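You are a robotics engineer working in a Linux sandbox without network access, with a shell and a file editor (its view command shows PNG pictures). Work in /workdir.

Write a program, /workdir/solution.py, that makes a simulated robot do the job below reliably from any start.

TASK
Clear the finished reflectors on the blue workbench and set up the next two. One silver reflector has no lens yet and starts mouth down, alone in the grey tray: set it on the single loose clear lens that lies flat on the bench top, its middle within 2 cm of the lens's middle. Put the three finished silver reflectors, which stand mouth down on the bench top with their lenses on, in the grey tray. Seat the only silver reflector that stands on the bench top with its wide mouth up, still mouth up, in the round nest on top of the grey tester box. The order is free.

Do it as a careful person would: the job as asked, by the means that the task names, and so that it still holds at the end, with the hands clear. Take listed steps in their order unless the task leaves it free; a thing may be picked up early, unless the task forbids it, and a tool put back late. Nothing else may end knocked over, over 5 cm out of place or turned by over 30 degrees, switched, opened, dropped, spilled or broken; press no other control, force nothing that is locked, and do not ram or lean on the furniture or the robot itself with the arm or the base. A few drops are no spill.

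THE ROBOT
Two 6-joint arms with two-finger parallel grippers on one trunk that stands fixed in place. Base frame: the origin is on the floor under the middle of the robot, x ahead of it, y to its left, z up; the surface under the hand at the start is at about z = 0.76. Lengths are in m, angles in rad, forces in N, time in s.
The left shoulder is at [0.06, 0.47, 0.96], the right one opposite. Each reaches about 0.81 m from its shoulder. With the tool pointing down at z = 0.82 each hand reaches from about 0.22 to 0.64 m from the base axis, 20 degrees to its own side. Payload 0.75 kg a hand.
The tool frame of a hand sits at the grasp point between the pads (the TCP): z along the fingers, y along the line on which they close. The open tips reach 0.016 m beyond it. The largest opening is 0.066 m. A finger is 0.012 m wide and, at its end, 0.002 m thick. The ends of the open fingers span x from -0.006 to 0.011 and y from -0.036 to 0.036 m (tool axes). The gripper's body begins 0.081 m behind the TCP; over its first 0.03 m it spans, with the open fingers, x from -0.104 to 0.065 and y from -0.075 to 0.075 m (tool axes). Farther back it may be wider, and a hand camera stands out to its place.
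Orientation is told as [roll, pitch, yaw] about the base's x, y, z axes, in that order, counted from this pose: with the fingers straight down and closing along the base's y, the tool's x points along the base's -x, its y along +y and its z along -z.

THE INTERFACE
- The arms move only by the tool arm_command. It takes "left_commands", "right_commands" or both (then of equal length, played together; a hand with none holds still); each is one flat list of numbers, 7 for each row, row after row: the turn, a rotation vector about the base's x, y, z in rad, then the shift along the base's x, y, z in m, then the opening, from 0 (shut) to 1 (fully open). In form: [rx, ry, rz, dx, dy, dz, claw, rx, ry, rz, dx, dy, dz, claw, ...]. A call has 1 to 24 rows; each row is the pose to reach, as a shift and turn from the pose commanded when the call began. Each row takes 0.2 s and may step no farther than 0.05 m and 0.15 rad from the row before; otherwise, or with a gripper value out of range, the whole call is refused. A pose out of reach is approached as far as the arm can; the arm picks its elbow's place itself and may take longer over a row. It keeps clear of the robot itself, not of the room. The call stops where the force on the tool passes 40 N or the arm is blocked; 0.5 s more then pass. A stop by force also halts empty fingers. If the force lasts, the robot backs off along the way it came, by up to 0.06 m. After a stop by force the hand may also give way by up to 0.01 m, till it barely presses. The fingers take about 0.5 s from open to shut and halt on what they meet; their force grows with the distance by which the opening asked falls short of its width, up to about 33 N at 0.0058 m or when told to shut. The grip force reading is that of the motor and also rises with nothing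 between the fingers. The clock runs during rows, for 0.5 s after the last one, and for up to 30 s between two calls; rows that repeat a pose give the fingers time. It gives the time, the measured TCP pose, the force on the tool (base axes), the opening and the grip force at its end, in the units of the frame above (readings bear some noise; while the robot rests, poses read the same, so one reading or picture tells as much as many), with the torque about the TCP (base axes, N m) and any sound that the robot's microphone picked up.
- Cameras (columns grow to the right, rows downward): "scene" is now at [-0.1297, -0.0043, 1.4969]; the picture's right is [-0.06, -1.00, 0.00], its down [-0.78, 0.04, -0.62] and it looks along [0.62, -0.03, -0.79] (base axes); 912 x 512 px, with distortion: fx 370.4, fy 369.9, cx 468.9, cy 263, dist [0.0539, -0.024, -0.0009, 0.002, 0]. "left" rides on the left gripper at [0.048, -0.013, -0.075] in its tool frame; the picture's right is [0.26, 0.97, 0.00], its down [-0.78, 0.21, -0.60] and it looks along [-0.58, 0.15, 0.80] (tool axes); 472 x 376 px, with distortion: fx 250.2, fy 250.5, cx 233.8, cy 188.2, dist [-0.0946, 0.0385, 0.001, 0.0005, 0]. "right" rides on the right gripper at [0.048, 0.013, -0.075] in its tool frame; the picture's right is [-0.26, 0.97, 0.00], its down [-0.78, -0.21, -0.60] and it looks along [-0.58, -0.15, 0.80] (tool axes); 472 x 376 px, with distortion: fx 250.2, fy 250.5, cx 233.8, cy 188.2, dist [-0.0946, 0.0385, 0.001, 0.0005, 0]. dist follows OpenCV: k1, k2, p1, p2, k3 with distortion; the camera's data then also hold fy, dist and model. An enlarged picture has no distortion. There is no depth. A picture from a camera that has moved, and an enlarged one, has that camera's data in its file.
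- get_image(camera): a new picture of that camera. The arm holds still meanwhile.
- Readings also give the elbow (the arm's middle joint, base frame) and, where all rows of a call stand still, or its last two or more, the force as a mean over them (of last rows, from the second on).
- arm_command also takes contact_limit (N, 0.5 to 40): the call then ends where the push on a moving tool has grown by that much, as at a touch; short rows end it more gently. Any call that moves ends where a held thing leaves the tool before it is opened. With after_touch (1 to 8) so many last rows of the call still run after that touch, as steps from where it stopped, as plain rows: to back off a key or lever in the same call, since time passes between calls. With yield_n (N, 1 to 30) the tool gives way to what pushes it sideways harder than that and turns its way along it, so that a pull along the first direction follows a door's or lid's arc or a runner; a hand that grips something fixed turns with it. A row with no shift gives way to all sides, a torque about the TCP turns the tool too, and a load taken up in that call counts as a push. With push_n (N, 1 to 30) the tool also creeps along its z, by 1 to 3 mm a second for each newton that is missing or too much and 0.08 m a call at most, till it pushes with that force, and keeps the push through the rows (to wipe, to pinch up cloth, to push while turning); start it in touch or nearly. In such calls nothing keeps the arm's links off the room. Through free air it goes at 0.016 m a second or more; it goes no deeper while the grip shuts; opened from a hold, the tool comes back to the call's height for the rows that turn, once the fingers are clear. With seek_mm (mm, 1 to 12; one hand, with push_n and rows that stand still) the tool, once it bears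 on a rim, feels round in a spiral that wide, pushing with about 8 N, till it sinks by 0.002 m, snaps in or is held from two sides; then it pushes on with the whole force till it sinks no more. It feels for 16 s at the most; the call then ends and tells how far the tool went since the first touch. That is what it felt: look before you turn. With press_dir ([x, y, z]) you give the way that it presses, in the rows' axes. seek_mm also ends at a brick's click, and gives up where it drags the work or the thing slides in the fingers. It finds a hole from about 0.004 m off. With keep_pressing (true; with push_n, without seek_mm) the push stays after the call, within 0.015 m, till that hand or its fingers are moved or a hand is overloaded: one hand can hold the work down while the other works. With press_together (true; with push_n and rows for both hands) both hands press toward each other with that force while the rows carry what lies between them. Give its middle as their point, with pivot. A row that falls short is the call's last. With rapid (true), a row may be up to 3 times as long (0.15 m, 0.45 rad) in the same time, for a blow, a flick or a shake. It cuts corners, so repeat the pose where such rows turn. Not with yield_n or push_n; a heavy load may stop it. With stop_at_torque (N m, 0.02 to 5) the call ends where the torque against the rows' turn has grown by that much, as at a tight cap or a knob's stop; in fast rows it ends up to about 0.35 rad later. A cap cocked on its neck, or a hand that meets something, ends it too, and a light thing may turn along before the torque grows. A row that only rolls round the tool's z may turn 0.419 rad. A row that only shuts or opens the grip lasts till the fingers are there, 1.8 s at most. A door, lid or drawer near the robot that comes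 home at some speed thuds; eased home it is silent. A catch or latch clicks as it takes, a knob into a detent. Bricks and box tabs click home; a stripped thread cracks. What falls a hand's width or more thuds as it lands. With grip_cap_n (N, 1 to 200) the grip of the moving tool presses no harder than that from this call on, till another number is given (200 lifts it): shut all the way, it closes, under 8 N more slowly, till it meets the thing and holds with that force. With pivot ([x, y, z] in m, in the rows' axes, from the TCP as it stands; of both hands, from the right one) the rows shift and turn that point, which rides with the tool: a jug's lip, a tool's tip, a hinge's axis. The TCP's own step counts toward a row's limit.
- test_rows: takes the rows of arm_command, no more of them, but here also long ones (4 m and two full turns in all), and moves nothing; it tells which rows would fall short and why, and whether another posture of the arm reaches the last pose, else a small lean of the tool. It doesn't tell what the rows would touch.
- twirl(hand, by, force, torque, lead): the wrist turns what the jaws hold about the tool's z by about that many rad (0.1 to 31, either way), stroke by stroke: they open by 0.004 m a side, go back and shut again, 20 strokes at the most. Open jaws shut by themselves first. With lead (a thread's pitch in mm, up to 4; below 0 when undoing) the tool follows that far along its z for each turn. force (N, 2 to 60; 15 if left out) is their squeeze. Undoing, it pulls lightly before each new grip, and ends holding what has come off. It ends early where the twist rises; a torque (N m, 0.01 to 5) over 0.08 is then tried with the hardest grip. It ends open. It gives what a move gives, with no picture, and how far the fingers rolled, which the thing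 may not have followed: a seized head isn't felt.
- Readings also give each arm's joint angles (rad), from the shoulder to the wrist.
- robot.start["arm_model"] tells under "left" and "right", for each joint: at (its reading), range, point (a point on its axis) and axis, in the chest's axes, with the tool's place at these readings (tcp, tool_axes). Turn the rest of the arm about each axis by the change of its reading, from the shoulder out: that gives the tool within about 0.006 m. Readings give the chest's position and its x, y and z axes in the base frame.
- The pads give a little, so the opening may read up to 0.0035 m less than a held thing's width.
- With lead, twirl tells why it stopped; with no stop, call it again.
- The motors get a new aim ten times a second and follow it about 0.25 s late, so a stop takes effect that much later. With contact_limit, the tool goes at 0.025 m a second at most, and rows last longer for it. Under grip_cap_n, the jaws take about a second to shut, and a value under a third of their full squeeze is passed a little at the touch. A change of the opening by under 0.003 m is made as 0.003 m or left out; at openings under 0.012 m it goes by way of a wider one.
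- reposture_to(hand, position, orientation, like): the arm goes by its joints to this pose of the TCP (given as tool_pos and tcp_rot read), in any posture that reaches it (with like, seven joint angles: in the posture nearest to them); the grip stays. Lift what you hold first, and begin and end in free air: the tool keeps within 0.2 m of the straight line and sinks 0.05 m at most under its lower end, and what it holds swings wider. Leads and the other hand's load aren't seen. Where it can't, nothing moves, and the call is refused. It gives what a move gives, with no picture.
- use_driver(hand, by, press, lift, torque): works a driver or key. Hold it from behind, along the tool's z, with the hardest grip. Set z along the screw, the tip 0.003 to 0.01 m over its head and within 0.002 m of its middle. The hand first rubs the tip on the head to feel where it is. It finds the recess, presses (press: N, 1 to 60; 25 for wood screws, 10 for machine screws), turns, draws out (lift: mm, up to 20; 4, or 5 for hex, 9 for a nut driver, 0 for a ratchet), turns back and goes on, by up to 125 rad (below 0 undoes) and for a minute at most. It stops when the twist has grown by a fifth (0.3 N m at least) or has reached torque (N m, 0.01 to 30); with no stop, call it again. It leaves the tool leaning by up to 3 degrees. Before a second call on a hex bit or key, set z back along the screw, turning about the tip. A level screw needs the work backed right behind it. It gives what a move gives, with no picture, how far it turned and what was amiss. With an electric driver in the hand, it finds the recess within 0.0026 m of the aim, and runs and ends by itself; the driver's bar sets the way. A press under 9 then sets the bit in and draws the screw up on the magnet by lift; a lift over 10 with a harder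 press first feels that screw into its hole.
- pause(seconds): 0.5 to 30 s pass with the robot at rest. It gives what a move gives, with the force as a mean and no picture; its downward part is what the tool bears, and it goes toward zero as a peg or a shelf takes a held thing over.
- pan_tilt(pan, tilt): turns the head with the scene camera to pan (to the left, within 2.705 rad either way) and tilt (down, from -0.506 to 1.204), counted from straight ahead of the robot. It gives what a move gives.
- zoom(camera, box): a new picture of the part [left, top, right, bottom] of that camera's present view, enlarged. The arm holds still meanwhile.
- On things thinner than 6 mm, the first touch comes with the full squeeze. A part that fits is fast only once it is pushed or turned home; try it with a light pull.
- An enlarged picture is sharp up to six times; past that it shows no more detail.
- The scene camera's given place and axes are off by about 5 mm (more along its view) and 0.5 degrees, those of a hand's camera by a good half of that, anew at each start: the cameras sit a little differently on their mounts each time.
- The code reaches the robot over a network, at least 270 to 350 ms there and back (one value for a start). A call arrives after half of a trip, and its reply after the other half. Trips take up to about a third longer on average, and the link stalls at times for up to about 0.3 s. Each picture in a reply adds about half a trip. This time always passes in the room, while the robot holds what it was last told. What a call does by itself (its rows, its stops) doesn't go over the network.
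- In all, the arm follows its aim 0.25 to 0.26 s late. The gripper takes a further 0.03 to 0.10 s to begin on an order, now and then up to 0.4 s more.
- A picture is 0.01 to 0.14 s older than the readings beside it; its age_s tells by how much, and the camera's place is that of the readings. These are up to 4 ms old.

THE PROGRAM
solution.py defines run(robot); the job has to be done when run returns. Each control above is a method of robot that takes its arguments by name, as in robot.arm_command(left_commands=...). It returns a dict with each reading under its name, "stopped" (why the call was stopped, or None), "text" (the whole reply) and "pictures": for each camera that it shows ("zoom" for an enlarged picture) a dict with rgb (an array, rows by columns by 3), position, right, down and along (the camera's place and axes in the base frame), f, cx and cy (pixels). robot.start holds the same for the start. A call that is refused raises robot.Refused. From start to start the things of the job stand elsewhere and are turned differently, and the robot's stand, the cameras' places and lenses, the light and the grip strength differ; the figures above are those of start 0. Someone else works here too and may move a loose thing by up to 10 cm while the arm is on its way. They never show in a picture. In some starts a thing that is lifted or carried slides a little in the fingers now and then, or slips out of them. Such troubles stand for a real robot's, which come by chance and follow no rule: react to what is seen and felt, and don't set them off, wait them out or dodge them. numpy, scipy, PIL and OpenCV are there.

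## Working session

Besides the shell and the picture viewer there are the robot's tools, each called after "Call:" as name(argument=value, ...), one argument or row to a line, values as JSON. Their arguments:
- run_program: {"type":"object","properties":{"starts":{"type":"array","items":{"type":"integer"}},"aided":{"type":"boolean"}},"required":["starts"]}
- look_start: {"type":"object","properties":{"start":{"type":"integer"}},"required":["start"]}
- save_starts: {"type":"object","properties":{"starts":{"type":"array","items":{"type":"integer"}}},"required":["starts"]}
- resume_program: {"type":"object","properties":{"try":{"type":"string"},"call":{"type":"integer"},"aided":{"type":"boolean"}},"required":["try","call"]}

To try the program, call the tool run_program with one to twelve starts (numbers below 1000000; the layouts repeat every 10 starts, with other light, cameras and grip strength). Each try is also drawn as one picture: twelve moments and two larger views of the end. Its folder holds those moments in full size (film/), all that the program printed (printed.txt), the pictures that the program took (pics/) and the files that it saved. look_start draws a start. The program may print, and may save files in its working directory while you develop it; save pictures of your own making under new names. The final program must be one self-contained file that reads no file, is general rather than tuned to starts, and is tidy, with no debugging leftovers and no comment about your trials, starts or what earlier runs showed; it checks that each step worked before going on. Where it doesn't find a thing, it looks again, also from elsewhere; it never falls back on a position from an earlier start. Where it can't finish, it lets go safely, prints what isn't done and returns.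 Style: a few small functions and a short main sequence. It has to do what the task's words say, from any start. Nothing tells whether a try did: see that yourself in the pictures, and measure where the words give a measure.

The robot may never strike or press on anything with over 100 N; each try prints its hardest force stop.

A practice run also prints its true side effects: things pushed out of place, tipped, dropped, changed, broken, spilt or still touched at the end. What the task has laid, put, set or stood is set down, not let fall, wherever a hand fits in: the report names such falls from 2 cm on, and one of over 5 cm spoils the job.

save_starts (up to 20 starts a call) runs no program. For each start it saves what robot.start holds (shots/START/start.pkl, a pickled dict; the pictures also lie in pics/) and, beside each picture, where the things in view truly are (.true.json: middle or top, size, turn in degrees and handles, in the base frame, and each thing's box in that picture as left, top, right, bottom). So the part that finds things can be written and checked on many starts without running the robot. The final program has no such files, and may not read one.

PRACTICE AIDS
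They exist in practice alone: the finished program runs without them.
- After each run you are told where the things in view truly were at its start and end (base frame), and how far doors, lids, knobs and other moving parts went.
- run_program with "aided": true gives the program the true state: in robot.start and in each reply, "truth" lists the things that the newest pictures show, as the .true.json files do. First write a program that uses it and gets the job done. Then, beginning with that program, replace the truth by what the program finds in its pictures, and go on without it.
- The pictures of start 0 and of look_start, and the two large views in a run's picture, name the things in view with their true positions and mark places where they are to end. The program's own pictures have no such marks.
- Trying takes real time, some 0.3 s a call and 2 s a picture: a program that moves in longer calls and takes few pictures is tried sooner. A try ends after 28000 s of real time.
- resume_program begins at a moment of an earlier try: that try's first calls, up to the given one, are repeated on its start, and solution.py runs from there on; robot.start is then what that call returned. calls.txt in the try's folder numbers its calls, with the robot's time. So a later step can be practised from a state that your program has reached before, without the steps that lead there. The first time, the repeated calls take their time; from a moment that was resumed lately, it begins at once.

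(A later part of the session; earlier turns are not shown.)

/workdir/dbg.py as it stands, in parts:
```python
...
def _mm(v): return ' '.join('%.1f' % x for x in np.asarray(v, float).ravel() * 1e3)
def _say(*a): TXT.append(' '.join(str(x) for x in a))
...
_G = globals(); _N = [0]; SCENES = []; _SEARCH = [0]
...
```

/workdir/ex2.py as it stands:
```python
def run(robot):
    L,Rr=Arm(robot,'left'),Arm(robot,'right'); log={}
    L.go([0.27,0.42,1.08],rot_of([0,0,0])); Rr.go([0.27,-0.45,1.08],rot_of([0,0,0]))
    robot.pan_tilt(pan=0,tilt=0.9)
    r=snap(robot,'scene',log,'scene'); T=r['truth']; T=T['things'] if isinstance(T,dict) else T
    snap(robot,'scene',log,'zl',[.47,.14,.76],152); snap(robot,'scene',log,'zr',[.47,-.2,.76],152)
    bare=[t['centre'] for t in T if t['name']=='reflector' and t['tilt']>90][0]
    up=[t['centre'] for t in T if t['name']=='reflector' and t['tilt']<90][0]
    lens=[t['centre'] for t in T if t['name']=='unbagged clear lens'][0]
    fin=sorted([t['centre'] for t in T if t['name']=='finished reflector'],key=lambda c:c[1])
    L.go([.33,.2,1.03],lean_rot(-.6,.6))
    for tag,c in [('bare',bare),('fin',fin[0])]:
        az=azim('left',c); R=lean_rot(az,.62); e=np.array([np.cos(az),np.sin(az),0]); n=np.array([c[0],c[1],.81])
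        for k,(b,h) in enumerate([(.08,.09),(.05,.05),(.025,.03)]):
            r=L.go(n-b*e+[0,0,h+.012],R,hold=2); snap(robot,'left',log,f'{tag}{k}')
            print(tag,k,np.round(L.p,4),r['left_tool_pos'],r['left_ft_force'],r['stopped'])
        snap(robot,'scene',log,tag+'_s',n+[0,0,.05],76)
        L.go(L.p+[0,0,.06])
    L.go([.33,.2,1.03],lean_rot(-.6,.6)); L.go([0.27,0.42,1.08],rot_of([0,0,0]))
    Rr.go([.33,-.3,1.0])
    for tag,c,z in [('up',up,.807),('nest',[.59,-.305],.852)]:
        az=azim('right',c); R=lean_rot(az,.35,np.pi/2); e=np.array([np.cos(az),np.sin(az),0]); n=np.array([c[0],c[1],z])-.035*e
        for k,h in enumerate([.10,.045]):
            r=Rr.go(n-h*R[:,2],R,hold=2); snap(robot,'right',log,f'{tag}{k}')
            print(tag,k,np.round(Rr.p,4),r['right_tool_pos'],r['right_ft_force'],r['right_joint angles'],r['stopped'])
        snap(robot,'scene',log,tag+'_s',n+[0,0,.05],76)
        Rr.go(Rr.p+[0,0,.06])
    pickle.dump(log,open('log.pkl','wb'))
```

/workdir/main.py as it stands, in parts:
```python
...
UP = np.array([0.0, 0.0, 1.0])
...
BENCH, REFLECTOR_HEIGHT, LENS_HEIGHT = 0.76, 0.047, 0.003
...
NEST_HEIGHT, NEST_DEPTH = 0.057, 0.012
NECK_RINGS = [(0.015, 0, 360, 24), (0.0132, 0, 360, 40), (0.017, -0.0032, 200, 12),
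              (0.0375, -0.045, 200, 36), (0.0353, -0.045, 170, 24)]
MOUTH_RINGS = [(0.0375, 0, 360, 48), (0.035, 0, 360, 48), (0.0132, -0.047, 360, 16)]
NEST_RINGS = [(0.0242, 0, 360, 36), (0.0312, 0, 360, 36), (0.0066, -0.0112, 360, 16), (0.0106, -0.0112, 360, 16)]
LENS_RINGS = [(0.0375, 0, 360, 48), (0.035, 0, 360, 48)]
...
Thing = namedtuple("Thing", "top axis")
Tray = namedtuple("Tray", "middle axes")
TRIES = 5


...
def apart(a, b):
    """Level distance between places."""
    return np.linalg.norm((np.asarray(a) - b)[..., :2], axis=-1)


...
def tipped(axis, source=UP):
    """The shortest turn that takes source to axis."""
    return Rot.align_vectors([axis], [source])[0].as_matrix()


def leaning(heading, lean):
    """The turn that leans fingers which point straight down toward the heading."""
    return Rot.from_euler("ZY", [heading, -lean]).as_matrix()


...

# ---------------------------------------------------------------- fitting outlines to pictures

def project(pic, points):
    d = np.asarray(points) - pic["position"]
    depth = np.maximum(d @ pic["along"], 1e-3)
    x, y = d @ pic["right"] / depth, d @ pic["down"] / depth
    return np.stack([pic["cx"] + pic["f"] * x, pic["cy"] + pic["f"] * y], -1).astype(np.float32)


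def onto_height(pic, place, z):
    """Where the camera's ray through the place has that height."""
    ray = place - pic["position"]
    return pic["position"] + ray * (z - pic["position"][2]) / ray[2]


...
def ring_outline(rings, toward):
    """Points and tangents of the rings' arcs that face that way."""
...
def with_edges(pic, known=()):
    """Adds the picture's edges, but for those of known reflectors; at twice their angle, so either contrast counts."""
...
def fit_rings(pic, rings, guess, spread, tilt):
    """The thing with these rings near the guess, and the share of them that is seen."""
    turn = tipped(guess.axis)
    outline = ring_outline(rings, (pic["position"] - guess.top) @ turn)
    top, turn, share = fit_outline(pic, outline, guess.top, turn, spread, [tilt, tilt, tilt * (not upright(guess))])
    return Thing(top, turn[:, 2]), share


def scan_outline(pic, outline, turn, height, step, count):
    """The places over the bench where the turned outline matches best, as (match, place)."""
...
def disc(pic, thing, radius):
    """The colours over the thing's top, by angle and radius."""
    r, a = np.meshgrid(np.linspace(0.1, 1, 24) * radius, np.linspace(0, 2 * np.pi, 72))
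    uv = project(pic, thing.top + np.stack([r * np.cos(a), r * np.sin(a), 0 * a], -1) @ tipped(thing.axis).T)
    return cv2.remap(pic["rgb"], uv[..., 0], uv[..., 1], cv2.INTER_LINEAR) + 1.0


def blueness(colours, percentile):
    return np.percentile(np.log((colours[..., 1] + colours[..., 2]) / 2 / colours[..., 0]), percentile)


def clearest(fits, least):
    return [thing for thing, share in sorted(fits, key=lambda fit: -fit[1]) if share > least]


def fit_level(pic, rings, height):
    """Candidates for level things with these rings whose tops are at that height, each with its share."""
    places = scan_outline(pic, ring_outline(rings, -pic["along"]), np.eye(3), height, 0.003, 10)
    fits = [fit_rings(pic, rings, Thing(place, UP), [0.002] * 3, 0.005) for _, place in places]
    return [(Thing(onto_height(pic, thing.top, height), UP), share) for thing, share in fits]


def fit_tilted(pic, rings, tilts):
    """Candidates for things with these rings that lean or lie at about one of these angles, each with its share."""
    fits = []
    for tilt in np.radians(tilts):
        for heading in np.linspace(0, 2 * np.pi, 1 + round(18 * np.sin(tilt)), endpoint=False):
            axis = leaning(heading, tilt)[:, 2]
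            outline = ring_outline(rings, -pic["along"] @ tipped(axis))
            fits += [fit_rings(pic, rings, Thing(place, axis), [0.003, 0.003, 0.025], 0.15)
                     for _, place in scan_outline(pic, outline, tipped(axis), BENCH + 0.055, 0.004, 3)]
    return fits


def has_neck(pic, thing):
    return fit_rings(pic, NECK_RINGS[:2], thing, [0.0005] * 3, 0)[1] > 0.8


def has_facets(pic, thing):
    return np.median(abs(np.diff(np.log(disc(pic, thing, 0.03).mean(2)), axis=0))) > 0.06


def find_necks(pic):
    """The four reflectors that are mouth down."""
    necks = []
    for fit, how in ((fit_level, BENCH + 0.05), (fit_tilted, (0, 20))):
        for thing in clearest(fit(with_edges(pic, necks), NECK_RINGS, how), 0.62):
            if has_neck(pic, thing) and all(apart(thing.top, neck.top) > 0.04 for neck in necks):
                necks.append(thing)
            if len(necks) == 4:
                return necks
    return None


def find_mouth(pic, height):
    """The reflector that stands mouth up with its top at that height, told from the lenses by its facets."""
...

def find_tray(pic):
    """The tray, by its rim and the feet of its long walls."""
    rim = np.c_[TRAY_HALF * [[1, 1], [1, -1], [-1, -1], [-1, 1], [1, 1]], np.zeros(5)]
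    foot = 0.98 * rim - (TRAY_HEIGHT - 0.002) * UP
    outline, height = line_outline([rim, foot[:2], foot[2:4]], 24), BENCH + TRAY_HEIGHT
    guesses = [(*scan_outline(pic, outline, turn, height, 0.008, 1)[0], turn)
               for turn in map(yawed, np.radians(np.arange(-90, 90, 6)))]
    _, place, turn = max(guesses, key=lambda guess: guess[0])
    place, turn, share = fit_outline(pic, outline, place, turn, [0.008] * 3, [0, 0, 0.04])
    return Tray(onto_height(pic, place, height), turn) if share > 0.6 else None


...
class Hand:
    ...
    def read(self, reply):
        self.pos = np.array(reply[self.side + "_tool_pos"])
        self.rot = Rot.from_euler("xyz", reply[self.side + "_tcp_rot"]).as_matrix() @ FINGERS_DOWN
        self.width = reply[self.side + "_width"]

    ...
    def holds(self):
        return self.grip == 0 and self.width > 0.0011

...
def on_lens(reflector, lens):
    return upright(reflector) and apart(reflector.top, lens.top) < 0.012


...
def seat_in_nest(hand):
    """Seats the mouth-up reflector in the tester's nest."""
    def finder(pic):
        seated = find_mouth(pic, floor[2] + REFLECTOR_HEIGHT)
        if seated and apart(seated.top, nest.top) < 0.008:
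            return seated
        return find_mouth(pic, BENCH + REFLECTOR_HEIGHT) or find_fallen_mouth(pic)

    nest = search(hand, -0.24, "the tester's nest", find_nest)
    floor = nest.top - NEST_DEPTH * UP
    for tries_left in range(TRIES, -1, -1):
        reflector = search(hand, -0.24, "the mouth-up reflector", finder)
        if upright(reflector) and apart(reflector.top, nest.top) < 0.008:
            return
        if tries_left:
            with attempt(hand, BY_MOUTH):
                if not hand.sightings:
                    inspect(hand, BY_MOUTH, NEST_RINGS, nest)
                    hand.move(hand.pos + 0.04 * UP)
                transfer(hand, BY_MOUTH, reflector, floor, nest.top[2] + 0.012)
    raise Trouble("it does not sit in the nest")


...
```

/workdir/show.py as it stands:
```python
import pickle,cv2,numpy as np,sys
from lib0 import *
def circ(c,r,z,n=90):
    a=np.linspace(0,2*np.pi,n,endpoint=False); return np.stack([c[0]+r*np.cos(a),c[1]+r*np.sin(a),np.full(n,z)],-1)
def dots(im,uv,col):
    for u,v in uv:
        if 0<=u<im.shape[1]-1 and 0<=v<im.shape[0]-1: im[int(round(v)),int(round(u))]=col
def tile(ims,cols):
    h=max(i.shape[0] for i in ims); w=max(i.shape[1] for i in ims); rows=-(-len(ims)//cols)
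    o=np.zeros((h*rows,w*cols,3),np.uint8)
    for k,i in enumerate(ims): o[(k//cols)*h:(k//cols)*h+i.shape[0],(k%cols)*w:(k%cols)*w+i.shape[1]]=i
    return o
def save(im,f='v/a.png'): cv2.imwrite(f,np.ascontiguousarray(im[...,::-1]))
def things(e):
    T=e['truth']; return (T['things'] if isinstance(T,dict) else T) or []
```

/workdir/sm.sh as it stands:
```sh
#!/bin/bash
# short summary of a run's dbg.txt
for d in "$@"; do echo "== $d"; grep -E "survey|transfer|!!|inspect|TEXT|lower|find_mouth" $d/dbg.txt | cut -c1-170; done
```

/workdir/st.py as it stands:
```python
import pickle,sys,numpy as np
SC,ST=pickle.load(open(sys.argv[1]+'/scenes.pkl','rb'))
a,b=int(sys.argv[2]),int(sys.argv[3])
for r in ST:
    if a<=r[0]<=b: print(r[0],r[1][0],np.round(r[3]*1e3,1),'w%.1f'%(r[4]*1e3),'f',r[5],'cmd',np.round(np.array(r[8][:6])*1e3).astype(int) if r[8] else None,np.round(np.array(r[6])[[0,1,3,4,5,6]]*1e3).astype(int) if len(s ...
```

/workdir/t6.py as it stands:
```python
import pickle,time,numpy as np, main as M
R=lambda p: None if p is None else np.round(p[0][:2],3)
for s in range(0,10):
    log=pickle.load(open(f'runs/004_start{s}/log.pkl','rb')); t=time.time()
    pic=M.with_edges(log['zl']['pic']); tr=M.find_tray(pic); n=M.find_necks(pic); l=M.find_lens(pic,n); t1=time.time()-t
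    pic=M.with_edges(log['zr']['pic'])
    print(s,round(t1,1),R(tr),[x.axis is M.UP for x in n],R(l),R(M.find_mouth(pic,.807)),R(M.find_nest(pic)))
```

```bash
cd /workdir && grep -n "call 249" runs/012_start700/dbg.txt; awk '/inspect call 249/{f=1} f{print; n++} n>16{exit}' runs/012_start700/dbg.txt | cut -c1-200; python3 st.py runs/012_start700 247 268 j; sed -n 257,262p runs/012_start700/calls.txt | cut -c1-300
```

```text
119:inspect call 249 at 348.1 276.2 810.0 offset -13.1 -17.2 -4.9
inspect call 249 at 348.1 276.2 810.0 offset -13.1 -17.2 -4.9
choose_grasp slope 31 heading 38 usual 38
   fit#29 share 0.80 d 0.5 2.3 0.9 axis [2.1 1.9]
   fit#30 share 0.73 d 0.1 0.5 0.5 axis [1.9 1.8]
creep call 256 at 342.3 261.4 818.6 err -0.3 0.6 0.8 w 12.8 f [0.9, -4.5, 5.4]
creep call 258 at 346.2 266.2 812.0 err 0.8 -0.3 -0.6 w 12.6 f [-6.5, 3.8, 10.6]
   TEXT call 259 ['stopped in row 1 (left hand): the force on the tool passed its limit at 40 N (the readings are from after the stop); the commanded pose is now the measured one']
jaws call 259 at 346.2 268.1 809.7 w 4.4 f [-2.6, 5.0, -0.4]
creep call 262 at 346.3 268.2 823.8 err -0.1 -0.1 -0.1 w 3.6 f [4.8, -6.1, -8.8]
   fit#31 share 0.60 d 0.9 2.5 1.4 axis [3.9 3.7]
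check_hold edge -1.1 0.6 -11.6 axis [0.3 2.4] w 3.6
creep call 265 at 344.6 270.5 845.6 err 1.7 -2.0 1.8 w 3.6 f [-2.7, 3.0, -10.3]
   fit#32 share 0.68 d 0.5 -0.2 -0.5 axis [0.6 2.1]
check_hold edge -1.1 0.5 -11.5 axis [0.2 2.8] w 3.6
creep call 277 at 578.7 146.4 830.9 err 1.0 0.1 1.9 w 3.6 f [-6.9, 5.5, 4.1]
lower True call 280 at 580.4 145.1 827.0 f [3.7, -4.4, 5.3]
transfer call 280 348.1 276.2 810.0 -> 576.1 165.4 764.0
247 l [295.  230.5 935.7] w52.8 f [-5.3, 12.3, -2.9] cmd [ 158 -481  646   31 -176 -122] [1082   58 2019 -534 1215  396]
248 l [320.9 239.  877.4] w52.8 f [0.7, -3.5, 7.1] cmd [-13   4   1  25  13 -64] [1000  175 2089 -595 1004  449]
250 l [333.  251.1 840.5] w28.8 f [1.0, -4.1, 6.3] cmd [  5   7  -1  11  13 -37] [ 949  257 2131 -658  885  503]
252 l [338.1 259.5 829. ] w12.8 f [0.3, -4.5, 5.3] cmd [  3   1  -7   5   7 -12] [ 922  279 2150 -684  841  503]
254 l [338.7 260.2 824.7] w12.8 f [0.6, -2.4, 6.2] cmd [-1 -4  5  1  1 -3] [ 920  291 2150 -696  834  524]
255 l [341.2 261.3 823. ] w12.8 f [-0.5, -1.9, 5.2] cmd [-4  2 -3  2  1 -2] [ 911  297 2150 -700  824  522]
256 l [342.3 261.4 818.6] w12.8 f [0.9, -4.5, 5.4] cmd [ 0  1 -3  1  1 -4] [ 908  305 2157 -714  803  529]
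257 l [343.9 265.1 816.2] w12.8 f [-1.4, -0.3, 6.6] cmd [ 6  2  6  2  2 -4] [ 897  312 2159 -717  799  531]
258 l [346.2 266.2 812. ] w12.6 f [-6.5, 3.8, 10.6] cmd [ 2 -1 -1  3  1 -5] [ 894  325 2159 -735  791  545]
259 l [346.2 268.1 809.7] w4.4 f [-2.6, 5.0, -0.4] cmd [0 0 0 0 0 0] [ 890  333 2159 -737  791  541]
260 l [346.1 268.4 810. ] w3.6 f [7.7, -11.4, -5.1] cmd [-11  -2   1   0   0   5] [ 888  332 2159 -733  792  531]
261 l [345.3 266.7 817.4] w3.6 f [8.5, -10.1, -8.0] cmd [-13  -5   6   0   0   9] [ 890  307 2159 -712  799  517]
262 l [346.3 268.2 823.8] w3.6 f [4.8, -6.1, -8.8] cmd [ 2 -5 -1  1  1  6] [ 887  290 2161 -709  812  506]
264 l [345.3 270.1 834.3] w3.6 f [3.3, -2.9, -8.0] cmd [ 1  0 -3  0  0 12] [ 887  258 2161 -691  838  478]
265 l [344.6 270.5 845.6] w3.6 f [-2.7, 3.0, -10.3] cmd [-2  1 -1  1 -2 13] [ 887  229 2150 -665  873  435]
266 l [461.2 206.7 855. ] w3.6 f [-12.1, 9.6, 2.3] cmd [  13  -48 -219  116  -63    3] [ 777  463 1731 -675  845   87]
267 l [580.6 143.9 857.5] w3.6 f [-19.0, 10.3, -0.3] cmd [  15  -85 -980  119  -60    6] [  552   672  1368    49   499 -1597]
257 311.4 s arm_command
258 312.5 s arm_command
259 313.7 s arm_command
260 315.3 s arm_command
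261 316.3 s arm_command
262 317.3 s arm_command
```

```bash
cd /workdir && python3 - <<'EOF'
s=open('main.py').read()
def rep(a,b):
    global s
    assert s.count(a)==1,(a,s.count(a)); s=s.replace(a,b)
a=s.index('def clearest('); b=s.index('def find_tray(')
s=s[:a]+'''def fit_level(pic, rings, height):
    """Candidates for level things with these rings whose tops are at that height, as (thing, share), best first."""
    places = scan_outline(pic, ring_outline(rings, -pic["along"]), np.eye(3), height, 0.003, 10)
    fits = sorted((fit_rings(pic, rings, Thing(place, UP), [0.002] * 3, 0.005) for _, place in places),
                  key=lambda fit: -fit[1])
    return [(Thing(onto_height(pic, thing.top, height), UP), share) for thing, share in fits]


def fit_tilted(pic, rings, tilts):
    """Candidates for things with these rings that lean or lie at about one of these angles, best first."""
    fits = []
    for tilt in np.radians(tilts):
        for heading in np.linspace(0, 2 * np.pi, 1 + round(18 * np.sin(tilt)), endpoint=False):
            axis = leaning(heading, tilt)[:, 2]
            outline = ring_outline(rings, -pic["along"] @ tipped(axis))
            fits += [fit_rings(pic, rings, Thing(place, axis), [0.003, 0.003, 0.025], 0.15)
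                     for _, place in scan_outline(pic, outline, tipped(axis), BENCH + 0.055, 0.004, 3)]
    return sorted(fits, key=lambda fit: -fit[1])


def has_neck(pic, thing):
    return fit_rings(pic, NECK_RINGS[:2], thing, [0.0005] * 3, 0)[1] > 0.8


def has_facets(pic, thing):
    return np.median(abs(np.diff(np.log(disc(pic, thing, 0.03).mean(2)), axis=0))) > 0.06


def find_necks(pic):
    """The four reflectors that are mouth down."""
    necks = []
    for fit, how in ((fit_level, BENCH + 0.05), (fit_tilted, (0, 20))):
        for thing, share in fit(with_edges(pic, necks), NECK_RINGS, how):
            if share > 0.62 and all(apart(thing.top, neck.top) > 0.04 for neck in necks) and has_neck(pic, thing):
                necks.append(thing)
            if len(necks) == 4:
                return necks
    return None


def find_mouth(pic, height):
    """The reflector that stands mouth up with its top at that height, told from the lenses by its facets."""
    fits = fit_level(pic, MOUTH_RINGS, height)
    return next((thing for thing, share in fits if share > 0.5 and has_facets(pic, thing)), None)


def find_fallen_mouth(pic):
    fits = fit_tilted(pic, MOUTH_RINGS, (0, 30, 64))
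    return next((thing for thing, share in fits if share > 0.6 and has_facets(pic, thing)), None)


def find_lens(pic, necks):
    """The clear lens that shows the blue bench through it; the first reflector may cover much of it."""
    bench = blueness(cv2.blur(pic["rgb"], (5, 5)) + 1.0, 80)
    for lens, share in fit_level(with_edges(pic, necks), LENS_RINGS, BENCH + LENS_HEIGHT):
        off = apart(lens.top, necks[0].top)
        in_view = off > ON_LENS and share > np.interp(off, (0.03, 0.09), (0.25, 0.7))
        if in_view and blueness(disc(pic, lens, 0.033), 75) > bench - 0.23:
            return lens
    return None


def find_nest(pic):
    """The ring with the yellow lamp in it."""
    for nest, share in fit_level(pic, NEST_RINGS, BENCH + NEST_HEIGHT):
        red, _, blue = disc(pic, Thing(nest.top - NEST_DEPTH * UP, UP), 0.004).mean((0, 1))
        if share > 0.55 and red > 2 * blue:
            return nest
    return None


'''+s[b:]
rep("TRIES = 5\n","ON_LENS, IN_NEST, TRIES = 0.012, 0.008, 5\n")
rep("apart(reflector.top, lens.top) < 0.012","apart(reflector.top, lens.top) < ON_LENS")
rep("apart(seated.top, nest.top) < 0.008","apart(seated.top, nest.top) < IN_NEST")
rep("apart(reflector.top, nest.top) < 0.008","apart(reflector.top, nest.top) < IN_NEST")
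open('main.py','w').write(s)
EOF
cat > stage.py <<'EOF'


# ======== STAGED FAULTS (practice builds only)
# slip: (n-th transfer, n-th long step, share of it); bias: (n-th transfer, shift of the thing as seen); goal: (n-th transfer, shift of goal)
_PLAN = [None]; _TR = [-1]; _LONG = [0]
_transfer = transfer
def transfer(hand, pinch, seen, goal, *a, **k):
    _TR[0] += 1; _LONG[0] = 0
    for f in _PLAN[0]:
        if f[0] == 'bias' and f[1] == _TR[0]: seen = Thing(seen.top + np.array([*f[2], 0]), seen.axis); _say('STAGE', f)
        if f[0] == 'goal' and f[1] == _TR[0]: goal = goal + np.array([*f[2], 0]); _say('STAGE', f)
    return _transfer(hand, pinch, seen, goal, *a, **k)
_step = Hand.step
def _st(self, shift, turn=np.zeros(3), hold=0, **o):
    if self.holds() and np.linalg.norm(shift[:2]) > 0.035:
        _LONG[0] += 1
        for f in _PLAN[0]:
            if f[0] == 'slip' and f[1] == _TR[0] and f[2] == _LONG[0] - 1:
                _step(self, shift * f[3], turn * f[3]); self.grip = 0.14; _step(self, np.zeros(3), hold=2)
                self.grip = 0; _step(self, np.zeros(3), hold=2); _say('STAGE', f, 'call', _N[0], _mm(self.pos), 'w', self.width)
                return _step(self, shift * (1 - f[3]), turn * (1 - f[3]))
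    return _step(self, shift, turn, hold, **o)
Hand.step = _st
_run2 = run
def run(robot):
    key = np.array(robot.start['left_tool_pos'] + robot.start['right_tool_pos'] + robot.start['pictures']['scene']['position'].tolist())
    k = min(KEYS, key=lambda k: np.abs(np.array(KEYS[k]) - key).max())
    job, _PLAN[0] = PLANS[k]; _say('PLAN', k, PLANS[k])
    if job == 'nest': _G['clear_bench'] = lambda hand: None
    if job == 'bench': _G['seat_in_nest'] = lambda hand: None
    _run2(robot)
EOF
cat > mk.py <<'EOF'
import sys,pickle,numpy as np
plans=eval(sys.argv[1]); keys={}
for k in plans:
    s=pickle.load(open(f'shots/{k}/start.pkl','rb')); keys[k]=list(s['left_tool_pos'])+list(s['right_tool_pos'])+np.array(s['pictures']['scene']['position']).tolist()
open('solution.py','w').write(open('main.py').read()+open('dbg.py').read()+f'\nKEYS={keys}\nPLANS={plans}\n'+open('stage.py').read().replace("robot.start['left_tool_pos'] + robot.start['right_tool_pos'] + robot.start['pictures']['scene']['position'].tolist()","[*robot.start['left_tool_pos'], *robot.start['right_tool_pos'], *robot.start['pictures']['scene']['position']]"))
EOF
sed -i 's/survey|transfer|/STAGE|PLAN|survey|transfer|find_fallen|/' sm.sh
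python3 mk.py "{10:('nest',[('slip',0,0,0.05)]),11:('nest',[('slip',0,0,0.6)]),12:('nest',[('slip',0,1,0.6)]),13:('nest',[('slip',0,1,0.97)])}" && python3 -c "import solution" && python3 t6.py | head -3
```

```text
0 3.6 [0.631 0.072] [True, True, True, True] [0.425 0.055] [ 0.417 -0.265] [ 0.603 -0.304]
1 3.3 [0.617 0.076] [True, True, True, True] [0.465 0.093] [ 0.423 -0.239] [ 0.586 -0.295]
2 3.3 [0.619 0.071] [True, True, True, True] [0.339 0.068] [ 0.46  -0.273] [ 0.596 -0.3  ]
```

Call:
run_program(
  starts=[10,11,12,13],
  aided=true,
)

```text
start 10: the program ran to its end; ended at 227 s after 132 calls; force stops 0; side effects: reflector was dropped, not set down; reflector was let fall 6 cm into its place; picture: runs/013_start10/film.png
truly, at the start (base frame, m): reflector middle [0.578, 0.067, 0.787], turned -61.0 degrees; unbagged clear lens middle [0.415, 0.052, 0.761], turned -88.0 degrees; finished reflector middle [0.385, 0.165, 0.786], turned -90.0 degrees; grey work tray top [0.62, 0.07, 0.764], turned -88.0 degrees; finished reflector middle [0.45, 0.255, 0.786], turned -50.0 degrees; finished reflector middle [0.345, 0.265, 0.786], turned -10.0 degrees; reflector middle [0.407, -0.267, 0.783], turned -96.0 degrees; tester nest top [0.59, -0.305, 0.805], turned -90.0 degrees; front flap of the packing carton middle [0.397, 0.449, 0.899], turned to 35.0 degrees (shut -90.0, open 120.0); bagged clear lens middle [0.391, -0.095, 0.774], turned -5.0 degrees; bagged clear lens middle [0.388, -0.096, 0.772], turned -22.0 degrees; bagged clear lens middle [0.386, -0.093, 0.769], turned -39.0 degrees; right flap of the packing carton middle [0.565, 0.36, 0.905], turned to 30.0 degrees (shut -90.0, open 120.0); bagged clear lens middle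 [0.383, -0.095, 0.767], turned -56.0 degrees; bagged clear lens middle [0.381, -0.092, 0.764], turned -73.0 degrees; bagged clear lens middle [0.379, -0.093, 0.762], turned -90.0 degrees
truly, at the end (base frame, m): reflector middle [0.578, 0.067, 0.787], turned -61.0 degrees; unbagged clear lens middle [0.415, 0.052, 0.761], turned -88.0 degrees; finished reflector middle [0.385, 0.165, 0.786], turned -90.0 degrees; grey work tray top [0.62, 0.07, 0.764], turned -88.0 degrees; finished reflector middle [0.45, 0.255, 0.786], turned -50.0 degrees; finished reflector middle [0.345, 0.265, 0.786], turned -10.0 degrees; reflector middle [0.444, -0.223, 0.785], turned 165.0 degrees; tester nest top [0.59, -0.305, 0.805], turned -90.0 degrees; front flap of the packing carton middle [0.397, 0.449, 0.899], turned to 35.0 degrees (shut -90.0, open 120.0); rubber stamp middle [0.335, -0.495, 0.799], turned -90.0 degrees; felt polishing stick middle [0.29, 0.437, 0.77], turned -88.0 degrees; ink pad middle [0.405, -0.395, 0.768], turned -90.0 degrees; count button middle [0.408, -0.562, 0.799], slid to -0.0 (shut 0.0, open 0.003); right flap of the packing carton middle [0.565, 0.36, 0.905], turned to 30.0 degrees (shut -90.0, open 120.0); sponge middle [0.325, 0.57, 0.771]; clear lens middle [0.345, 0.265, 0.761], turned -10.0 degrees
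truly, parts that move: front flap of the packing carton turns from -90 (shut) to 120 (open) degrees: 35 at the start, 35 to 35 on the way, 35 at the end; right flap of the packing carton turns from -90 (shut) to 120 (open) degrees: 30 at the start, 30 to 30 on the way, 30 at the end; count button slides from 0 (shut) to 3 (open) mm: -0 at the start, -0 to -0 on the way, -0 at the end; power switch turns from -12 (shut) to 12 (open) degrees: -12 at the start, -12 to -12 on the way, -12 at the end; test button slides from 0 (shut) to 3 (open) mm: -0 at the start, -0 to -0 on the way, -0 at the end; sensor arm turns from 0 (shut) to 120 (open) degrees: 120 at the start, 120 to 120 on the way, 120 at the end; reset button slides from 0 (shut) to 3 (open) mm: -0 at the start, -0 to -0 on the way, -0 at the end
A step failed: the fingers are empty.
A step failed: the right hand does not see the thing where it should be.
A step failed: the right hand does not see the thing where it should be.
A step failed: the right hand does not see the thing where it should be.
A step failed: the right hand does not see the thing where it should be.
Not done: seating the mouth-up reflector in the nest (it does not sit in the nest).

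start 11: the program ran to its end; ended at 219 s after 151 calls; force stops 0; side effects: reflector on the floor; reflector was dropped, not set down; picture: runs/013_start11/film.png
truly, at the start (base frame, m): reflector middle [0.578, 0.067, 0.787], turned -61.0 degrees; unbagged clear lens middle [0.465, 0.085, 0.761], turned -90.0 degrees; finished reflector middle [0.385, 0.165, 0.786], turned -90.0 degrees; grey work tray top [0.62, 0.07, 0.764], turned -88.0 degrees; finished reflector middle [0.45, 0.255, 0.786], turned -50.0 degrees; finished reflector middle [0.345, 0.265, 0.786], turned -10.0 degrees; reflector middle [0.424, -0.249, 0.783], turned -76.0 degrees; tester nest top [0.59, -0.305, 0.805], turned -90.0 degrees; front flap of the packing carton middle [0.397, 0.449, 0.899], turned to 35.0 degrees (shut -90.0, open 120.0); right flap of the packing carton middle [0.565, 0.36, 0.905], turned to 30.0 degrees (shut -90.0, open 120.0); clear lens middle [0.345, 0.265, 0.761], turned -10.0 degrees; bagged clear lens middle [0.391, -0.095, 0.774], turned -5.0 degrees; bagged clear lens middle [0.388, -0.096, 0.772], turned -22.0 degrees; bagged clear lens middle [0.386, -0.093, 0.769], turned -39.0 degrees; clear lens middle [0.45, 0.255, 0.761], turned -50.0 degrees; bagged clear lens middle [0.383, -0.095, 0.767], turned -56.0 degrees
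truly, at the end (base frame, m): reflector middle [0.578, 0.067, 0.787], turned -61.0 degrees; unbagged clear lens middle [0.465, 0.085, 0.761], turned -90.0 degrees; finished reflector middle [0.385, 0.165, 0.786], turned -90.0 degrees; grey work tray top [0.62, 0.07, 0.764], turned -88.0 degrees; finished reflector middle [0.45, 0.255, 0.786], turned -50.0 degrees; finished reflector middle [0.345, 0.265, 0.786], turned -10.0 degrees; tester nest top [0.59, -0.305, 0.805], turned -90.0 degrees; front flap of the packing carton middle [0.397, 0.449, 0.899], turned to 35.0 degrees (shut -90.0, open 120.0); rubber stamp middle [0.335, -0.495, 0.799], turned -90.0 degrees; felt polishing stick middle [0.29, 0.437, 0.77], turned -88.0 degrees; ink pad middle [0.405, -0.395, 0.768], turned -90.0 degrees; count button middle [0.408, -0.562, 0.799], slid to -0.0 (shut 0.0, open 0.003); right flap of the packing carton middle [0.565, 0.36, 0.905], turned to 30.0 degrees (shut -90.0, open 120.0); sponge middle [0.325, 0.57, 0.771]; clear lens middle [0.345, 0.265, 0.761], turned -10.0 degrees; left flap of the packing carton middle [0.535, 0.576, 0.907], turned to 25.0 degrees (shut -90.0, open 120.0)
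truly, parts that move: front flap of the packing carton turns from -90 (shut) to 120 (open) degrees: 35 at the start, 35 to 35 on the way, 35 at the end; right flap of the packing carton turns from -90 (shut) to 120 (open) degrees: 30 at the start, 30 to 30 on the way, 30 at the end; count button slides from 0 (shut) to 3 (open) mm: -0 at the start, -0 to -0 on the way, -0 at the end; power switch turns from -12 (shut) to 12 (open) degrees: -12 at the start, -12 to -12 on the way, -12 at the end; test button slides from 0 (shut) to 3 (open) mm: -0 at the start, -0 to -0 on the way, -0 at the end; sensor arm turns from 0 (shut) to 120 (open) degrees: 120 at the start, 120 to 120 on the way, 120 at the end; left flap of the packing carton turns from -90 (shut) to 120 (open) degrees: 25 at the start, 25 to 25 on the way, 25 at the end
A step failed: the fingers are empty.
A step failed: the right hand does not see the thing where it should be.
A step failed: the right hand does not see the thing where it should be.
A step failed: the right hand does not see the thing where it should be.
A step failed: the right hand does not see the thing where it should be.
Not done: seating the mouth-up reflector in the nest (it does not sit in the nest).

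start 12: the program ran to its end; ended at 106 s after 79 calls; force stops 0; side effects: none; picture: runs/013_start12/film.png
truly, at the start (base frame, m): reflector middle [0.578, 0.067, 0.787], turned -61.0 degrees; unbagged clear lens middle [0.338, 0.066, 0.761], turned 70.0 degrees; finished reflector middle [0.385, 0.165, 0.786], turned -90.0 degrees; grey work tray top [0.62, 0.07, 0.764], turned -88.0 degrees; finished reflector middle [0.45, 0.255, 0.786], turned -50.0 degrees; finished reflector middle [0.345, 0.265, 0.786], turned -10.0 degrees; reflector middle [0.454, -0.277, 0.783], turned 164.0 degrees; tester nest top [0.59, -0.305, 0.805], turned -90.0 degrees; bagged clear lens middle [0.391, -0.095, 0.774], turned -5.0 degrees; bagged clear lens middle [0.388, -0.096, 0.772], turned -22.0 degrees; bagged clear lens middle [0.386, -0.093, 0.769], turned -39.0 degrees; bagged clear lens middle [0.383, -0.095, 0.767], turned -56.0 degrees; bagged clear lens middle [0.381, -0.092, 0.764], turned -73.0 degrees; lens bag middle [0.404, -0.084, 0.77]; bagged clear lens middle [0.379, -0.093, 0.762], turned -90.0 degrees; clear lens middle [0.385, 0.165, 0.761], turned -90.0 degrees
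truly, at the end (base frame, m): reflector middle [0.578, 0.067, 0.787], turned -61.0 degrees; unbagged clear lens middle [0.338, 0.066, 0.761], turned 70.0 degrees; finished reflector middle [0.385, 0.165, 0.786], turned -90.0 degrees; grey work tray top [0.62, 0.07, 0.764], turned -88.0 degrees; finished reflector middle [0.45, 0.255, 0.786], turned -50.0 degrees; finished reflector middle [0.345, 0.265, 0.786], turned -10.0 degrees; reflector middle [0.589, -0.306, 0.828], turned 146.0 degrees; tester nest top [0.59, -0.305, 0.805], turned -90.0 degrees; front flap of the packing carton middle [0.397, 0.448, 0.899], turned to 35.0 degrees (shut -90.0, open 120.0); rubber stamp middle [0.335, -0.495, 0.799], turned -90.0 degrees; felt polishing stick middle [0.29, 0.437, 0.77], turned -88.0 degrees; ink pad middle [0.405, -0.395, 0.768], turned -90.0 degrees; count button middle [0.408, -0.562, 0.799], slid to -0.0 (shut 0.0, open 0.003); right flap of the packing carton middle [0.566, 0.36, 0.905], turned to 30.0 degrees (shut -90.0, open 120.0); sponge middle [0.325, 0.57, 0.771]; clear lens middle [0.345, 0.265, 0.761], turned -10.0 degrees
truly, parts that move: front flap of the packing carton turns from -90 (shut) to 120 (open) degrees: 35 at the start, 35 to 35 on the way, 35 at the end; right flap of the packing carton turns from -90 (shut) to 120 (open) degrees: 30 at the start, 30 to 30 on the way, 30 at the end; count button slides from 0 (shut) to 3 (open) mm: -0 at the start, -0 to -0 on the way, -0 at the end; power switch turns from -12 (shut) to 12 (open) degrees: -12 at the start, -12 to -12 on the way, -12 at the end; test button slides from 0 (shut) to 3 (open) mm: -0 at the start, -0 to -0 on the way, -0 at the end; sensor arm turns from 0 (shut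) to 120 (open) degrees: 120 at the start, 120 to 120 on the way, 120 at the end; left flap of the packing carton turns from -90 (shut) to 120 (open) degrees: 25 at the start, 25 to 25 on the way, 25 at the end

start 13: the program ran to its end; ended at 101 s after 83 calls; force stops 0; side effects: none; picture: runs/013_start13/film.png
truly, at the start (base frame, m): reflector middle [0.578, 0.067, 0.787], turned -61.0 degrees; unbagged clear lens middle [0.429, 0.064, 0.761], turned 90.0 degrees; finished reflector middle [0.385, 0.165, 0.786], turned -90.0 degrees; grey work tray top [0.62, 0.07, 0.764], turned -88.0 degrees; finished reflector middle [0.45, 0.255, 0.786], turned -50.0 degrees; finished reflector middle [0.345, 0.265, 0.786], turned -10.0 degrees; reflector middle [0.417, -0.235, 0.783], turned 160.0 degrees; tester nest top [0.59, -0.305, 0.805], turned -90.0 degrees; front flap of the packing carton middle [0.397, 0.449, 0.899], turned to 35.0 degrees (shut -90.0, open 120.0); clear lens middle [0.345, 0.265, 0.761], turned -10.0 degrees; clear lens middle [0.385, 0.165, 0.761], turned -90.0 degrees; right flap of the packing carton middle [0.565, 0.36, 0.905], turned to 30.0 degrees (shut -90.0, open 120.0); clear lens middle [0.45, 0.255, 0.761], turned -50.0 degrees; bagged clear lens middle [0.391, -0.095, 0.774], turned -5.0 degrees; bagged clear lens middle [0.388, -0.096, 0.772], turned -22.0 degrees; bagged clear lens middle [0.386, -0.093, 0.769], turned -39.0 degrees
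truly, at the end (base frame, m): reflector middle [0.578, 0.067, 0.787], turned -61.0 degrees; unbagged clear lens middle [0.429, 0.064, 0.761], turned 90.0 degrees; finished reflector middle [0.385, 0.165, 0.786], turned -90.0 degrees; grey work tray top [0.62, 0.07, 0.764], turned -88.0 degrees; finished reflector middle [0.45, 0.255, 0.786], turned -50.0 degrees; finished reflector middle [0.345, 0.265, 0.786], turned -10.0 degrees; reflector middle [0.59, -0.306, 0.828], turned 152.0 degrees; tester nest top [0.59, -0.305, 0.805], turned -90.0 degrees; front flap of the packing carton middle [0.397, 0.449, 0.899], turned to 35.0 degrees (shut -90.0, open 120.0); rubber stamp middle [0.335, -0.495, 0.799], turned -90.0 degrees; felt polishing stick middle [0.29, 0.437, 0.77], turned -88.0 degrees; ink pad middle [0.405, -0.395, 0.768], turned -90.0 degrees; count button middle [0.408, -0.562, 0.799], slid to -0.0 (shut 0.0, open 0.003); right flap of the packing carton middle [0.565, 0.36, 0.905], turned to 30.0 degrees (shut -90.0, open 120.0); sponge middle [0.325, 0.57, 0.771]; clear lens middle [0.345, 0.265, 0.761], turned -10.0 degrees
truly, parts that move: front flap of the packing carton turns from -90 (shut) to 120 (open) degrees: 35 at the start, 35 to 35 on the way, 35 at the end; right flap of the packing carton turns from -90 (shut) to 120 (open) degrees: 30 at the start, 30 to 30 on the way, 30 at the end; count button slides from 0 (shut) to 3 (open) mm: -0 at the start, -0 to -0 on the way, -0 at the end; power switch turns from -12 (shut) to 12 (open) degrees: -12 at the start, -12 to -12 on the way, -12 at the end; test button slides from 0 (shut) to 3 (open) mm: -0 at the start, -0 to -0 on the way, -0 at the end; sensor arm turns from 0 (shut)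 to 120 (open) degrees: 120 at the start, 120 to 120 on the way, 120 at the end; left flap of the packing carton turns from -90 (shut) to 120 (open) degrees: 25 at the start, 25 to 25 on the way, 25 at the end
```

```bash
cd /workdir && for s in 10 11; do grep -vE "^creep|^jaws" runs/013_start$s/dbg.txt | cut -c1-150 | tail -n +16 | head -40; echo; done; grep -E "STAGE|!!" runs/013_start1[23]/dbg.txt
python3 - <<'EOF'
import pickle,cv2
from show import tile,save
ims=[]
for s in (10,11):
    SC=pickle.load(open(f'runs/013_start{s}/scenes.pkl','rb'))[0]
    ims+=[cv2.resize(SC[k]['rgb'],(684,384),interpolation=cv2.INTER_AREA) for k in (2,len(SC)-1) ]
save(tile(ims,2))
EOF
```

```text
inspect call 25 at 604.4 -302.0 817.0 offset -14.0 -5.8 -2.0
choose_grasp slope 24 heading -34 usual -34
   fit#7 share 0.88 d 2.8 -1.5 0.9 axis [1.2 1. ]
inspect call 30 at 418.4 -263.4 807.0 offset -11.2 -7.4 -1.1
choose_grasp slope 24 heading -34 usual -34
   fit#8 share 0.76 d 0.8 0.3 0.9 axis [1.3 1. ]
   fit#9 share 0.76 d 0.0 0.0 0.3 axis [1.3 1.1]
   fit#10 share 0.62 d -0.7 1.0 1.7 axis [-0.3  1.6]
check_hold edge -0.3 -0.1 -21.1 axis [ 0.6 -1.6] w 2.1
STAGE ('slip', 0, 0, 0.05) call 53 384.2 -251.0 873.1 w 0.0
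!! A step failed: the fingers are empty.
scene#2 call 68
find_mouth 0.852 524.6 -375.1 852.0
find_mouth 0.807 None
find_fallen_mouth 367.5 -416.1 816.0 ax [-0.01 -0.86  0.51]
choose_grasp slope 24 heading -50 usual -50
   fit#11 share 0.51 d 6.0 -8.4 -2.8 axis [ -2.5 -51.9]
!! A step failed: the right hand does not see the thing where it should be.
scene#3 call 84
find_mouth 0.852 524.8 -375.1 852.0
find_mouth 0.807 None
find_fallen_mouth 378.9 -423.4 804.2 ax [-0.02 -0.86  0.52]
choose_grasp slope 24 heading -50 usual -50
   fit#12 share 0.50 d -1.5 -1.2 2.8 axis [ -4.8 -54.2]
!! A step failed: the right hand does not see the thing where it should be.
scene#4 call 100
find_mouth 0.852 524.7 -375.1 852.0
find_mouth 0.807 None
find_fallen_mouth 365.4 -414.3 819.0 ax [-0.01 -0.86  0.51]
choose_grasp slope 24 heading -50 usual -50
   fit#13 share 0.49 d 7.6 -9.2 -4.8 axis [ -4.1 -51.2]
!! A step failed: the right hand does not see the thing where it should be.
scene#5 call 116
find_mouth 0.852 524.8 -374.9 852.0
find_mouth 0.807 None
find_fallen_mouth 370.6 -418.7 811.9 ax [-0.01 -0.86  0.51]
choose_grasp slope 24 heading -50 usual -50
   fit#14 share 0.51 d 2.9 -5.9 0.0 axis [ -3.3 -52.5]
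!! A step failed: the right hand does not see the thing where it should be.
scene#6 call 132

inspect call 25 at 579.0 -306.3 817.0 offset 10.6 -15.6 -1.5
choose_grasp slope 24 heading -32 usual -32
   fit#7 share 0.83 d 2.8 -2.9 4.7 axis [0.5 3. ]
inspect call 30 at 416.2 -250.9 807.0 offset 13.4 -18.5 3.2
choose_grasp slope 24 heading -32 usual -32
   fit#8 share 0.74 d 1.6 3.4 0.4 axis [0.3 3.1]
   fit#9 share 0.73 d 0.4 1.4 0.2 axis [0.  2.9]
   fit#10 share 0.64 d 1.3 -0.1 1.2 axis [-1.8  2.2]
check_hold edge -0.2 -0.4 -19.8 axis [ 1.5 -0.9] w 3.0
   TEXT call 57 ['heard: thud, thud']
STAGE ('slip', 0, 0, 0.6) call 57 453.9 -261.2 890.4 w 0.0
!! A step failed: the fingers are empty.
scene#2 call 73
find_mouth 0.852 501.7 -378.5 852.0
find_mouth 0.807 530.5 55.6 807.0
choose_grasp slope 28 heading 46 usual 46
   fit#11 share 0.44 d 19.3 -8.8 -8.0 axis [ 1.8 -5.3]
!! A step failed: the right hand does not see the thing where it should be.
scene#3 call 93
find_mouth 0.852 502.0 -378.5 852.0
find_mouth 0.807 530.3 59.5 807.0
choose_grasp slope 28 heading 47 usual 47
   fit#12 share 0.44 d 19.8 -11.8 -8.4 axis [ 2.3 -5.4]
!! A step failed: the right hand does not see the thing where it should be.
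scene#4 call 112
find_mouth 0.852 502.0 -378.5 852.0
find_mouth 0.807 530.5 55.6 807.0
choose_grasp slope 28 heading 46 usual 46
   fit#13 share 0.45 d 18.9 -9.5 -8.0 axis [ 1.7 -5.3]
!! A step failed: the right hand does not see the thing where it should be.
scene#5 call 132
find_mouth 0.852 501.9 -378.5 852.0
find_mouth 0.807 530.2 59.7 807.0
choose_grasp slope 28 heading 47 usual 47
   fit#14 share 0.45 d 20.3 -12.2 -8.6 axis [ 2.4 -5.4]
!! A step failed: the right hand does not see the thing where it should be.
scene#6 call 151
find_mouth 0.852 502.1 -378.5 852.0
find_mouth 0.807 530.4 55.5 807.0
!! Not done: seating the mouth-up reflector in the nest (it does not sit in the nest).

runs/013_start12/dbg.txt:STAGE ('slip', 0, 1, 0.6) call 55 542.2 -277.4 881.2 w 0.0023
runs/013_start13/dbg.txt:STAGE ('slip', 0, 1, 0.97) call 59 567.1 -270.6 876.1 w 0.0023
```

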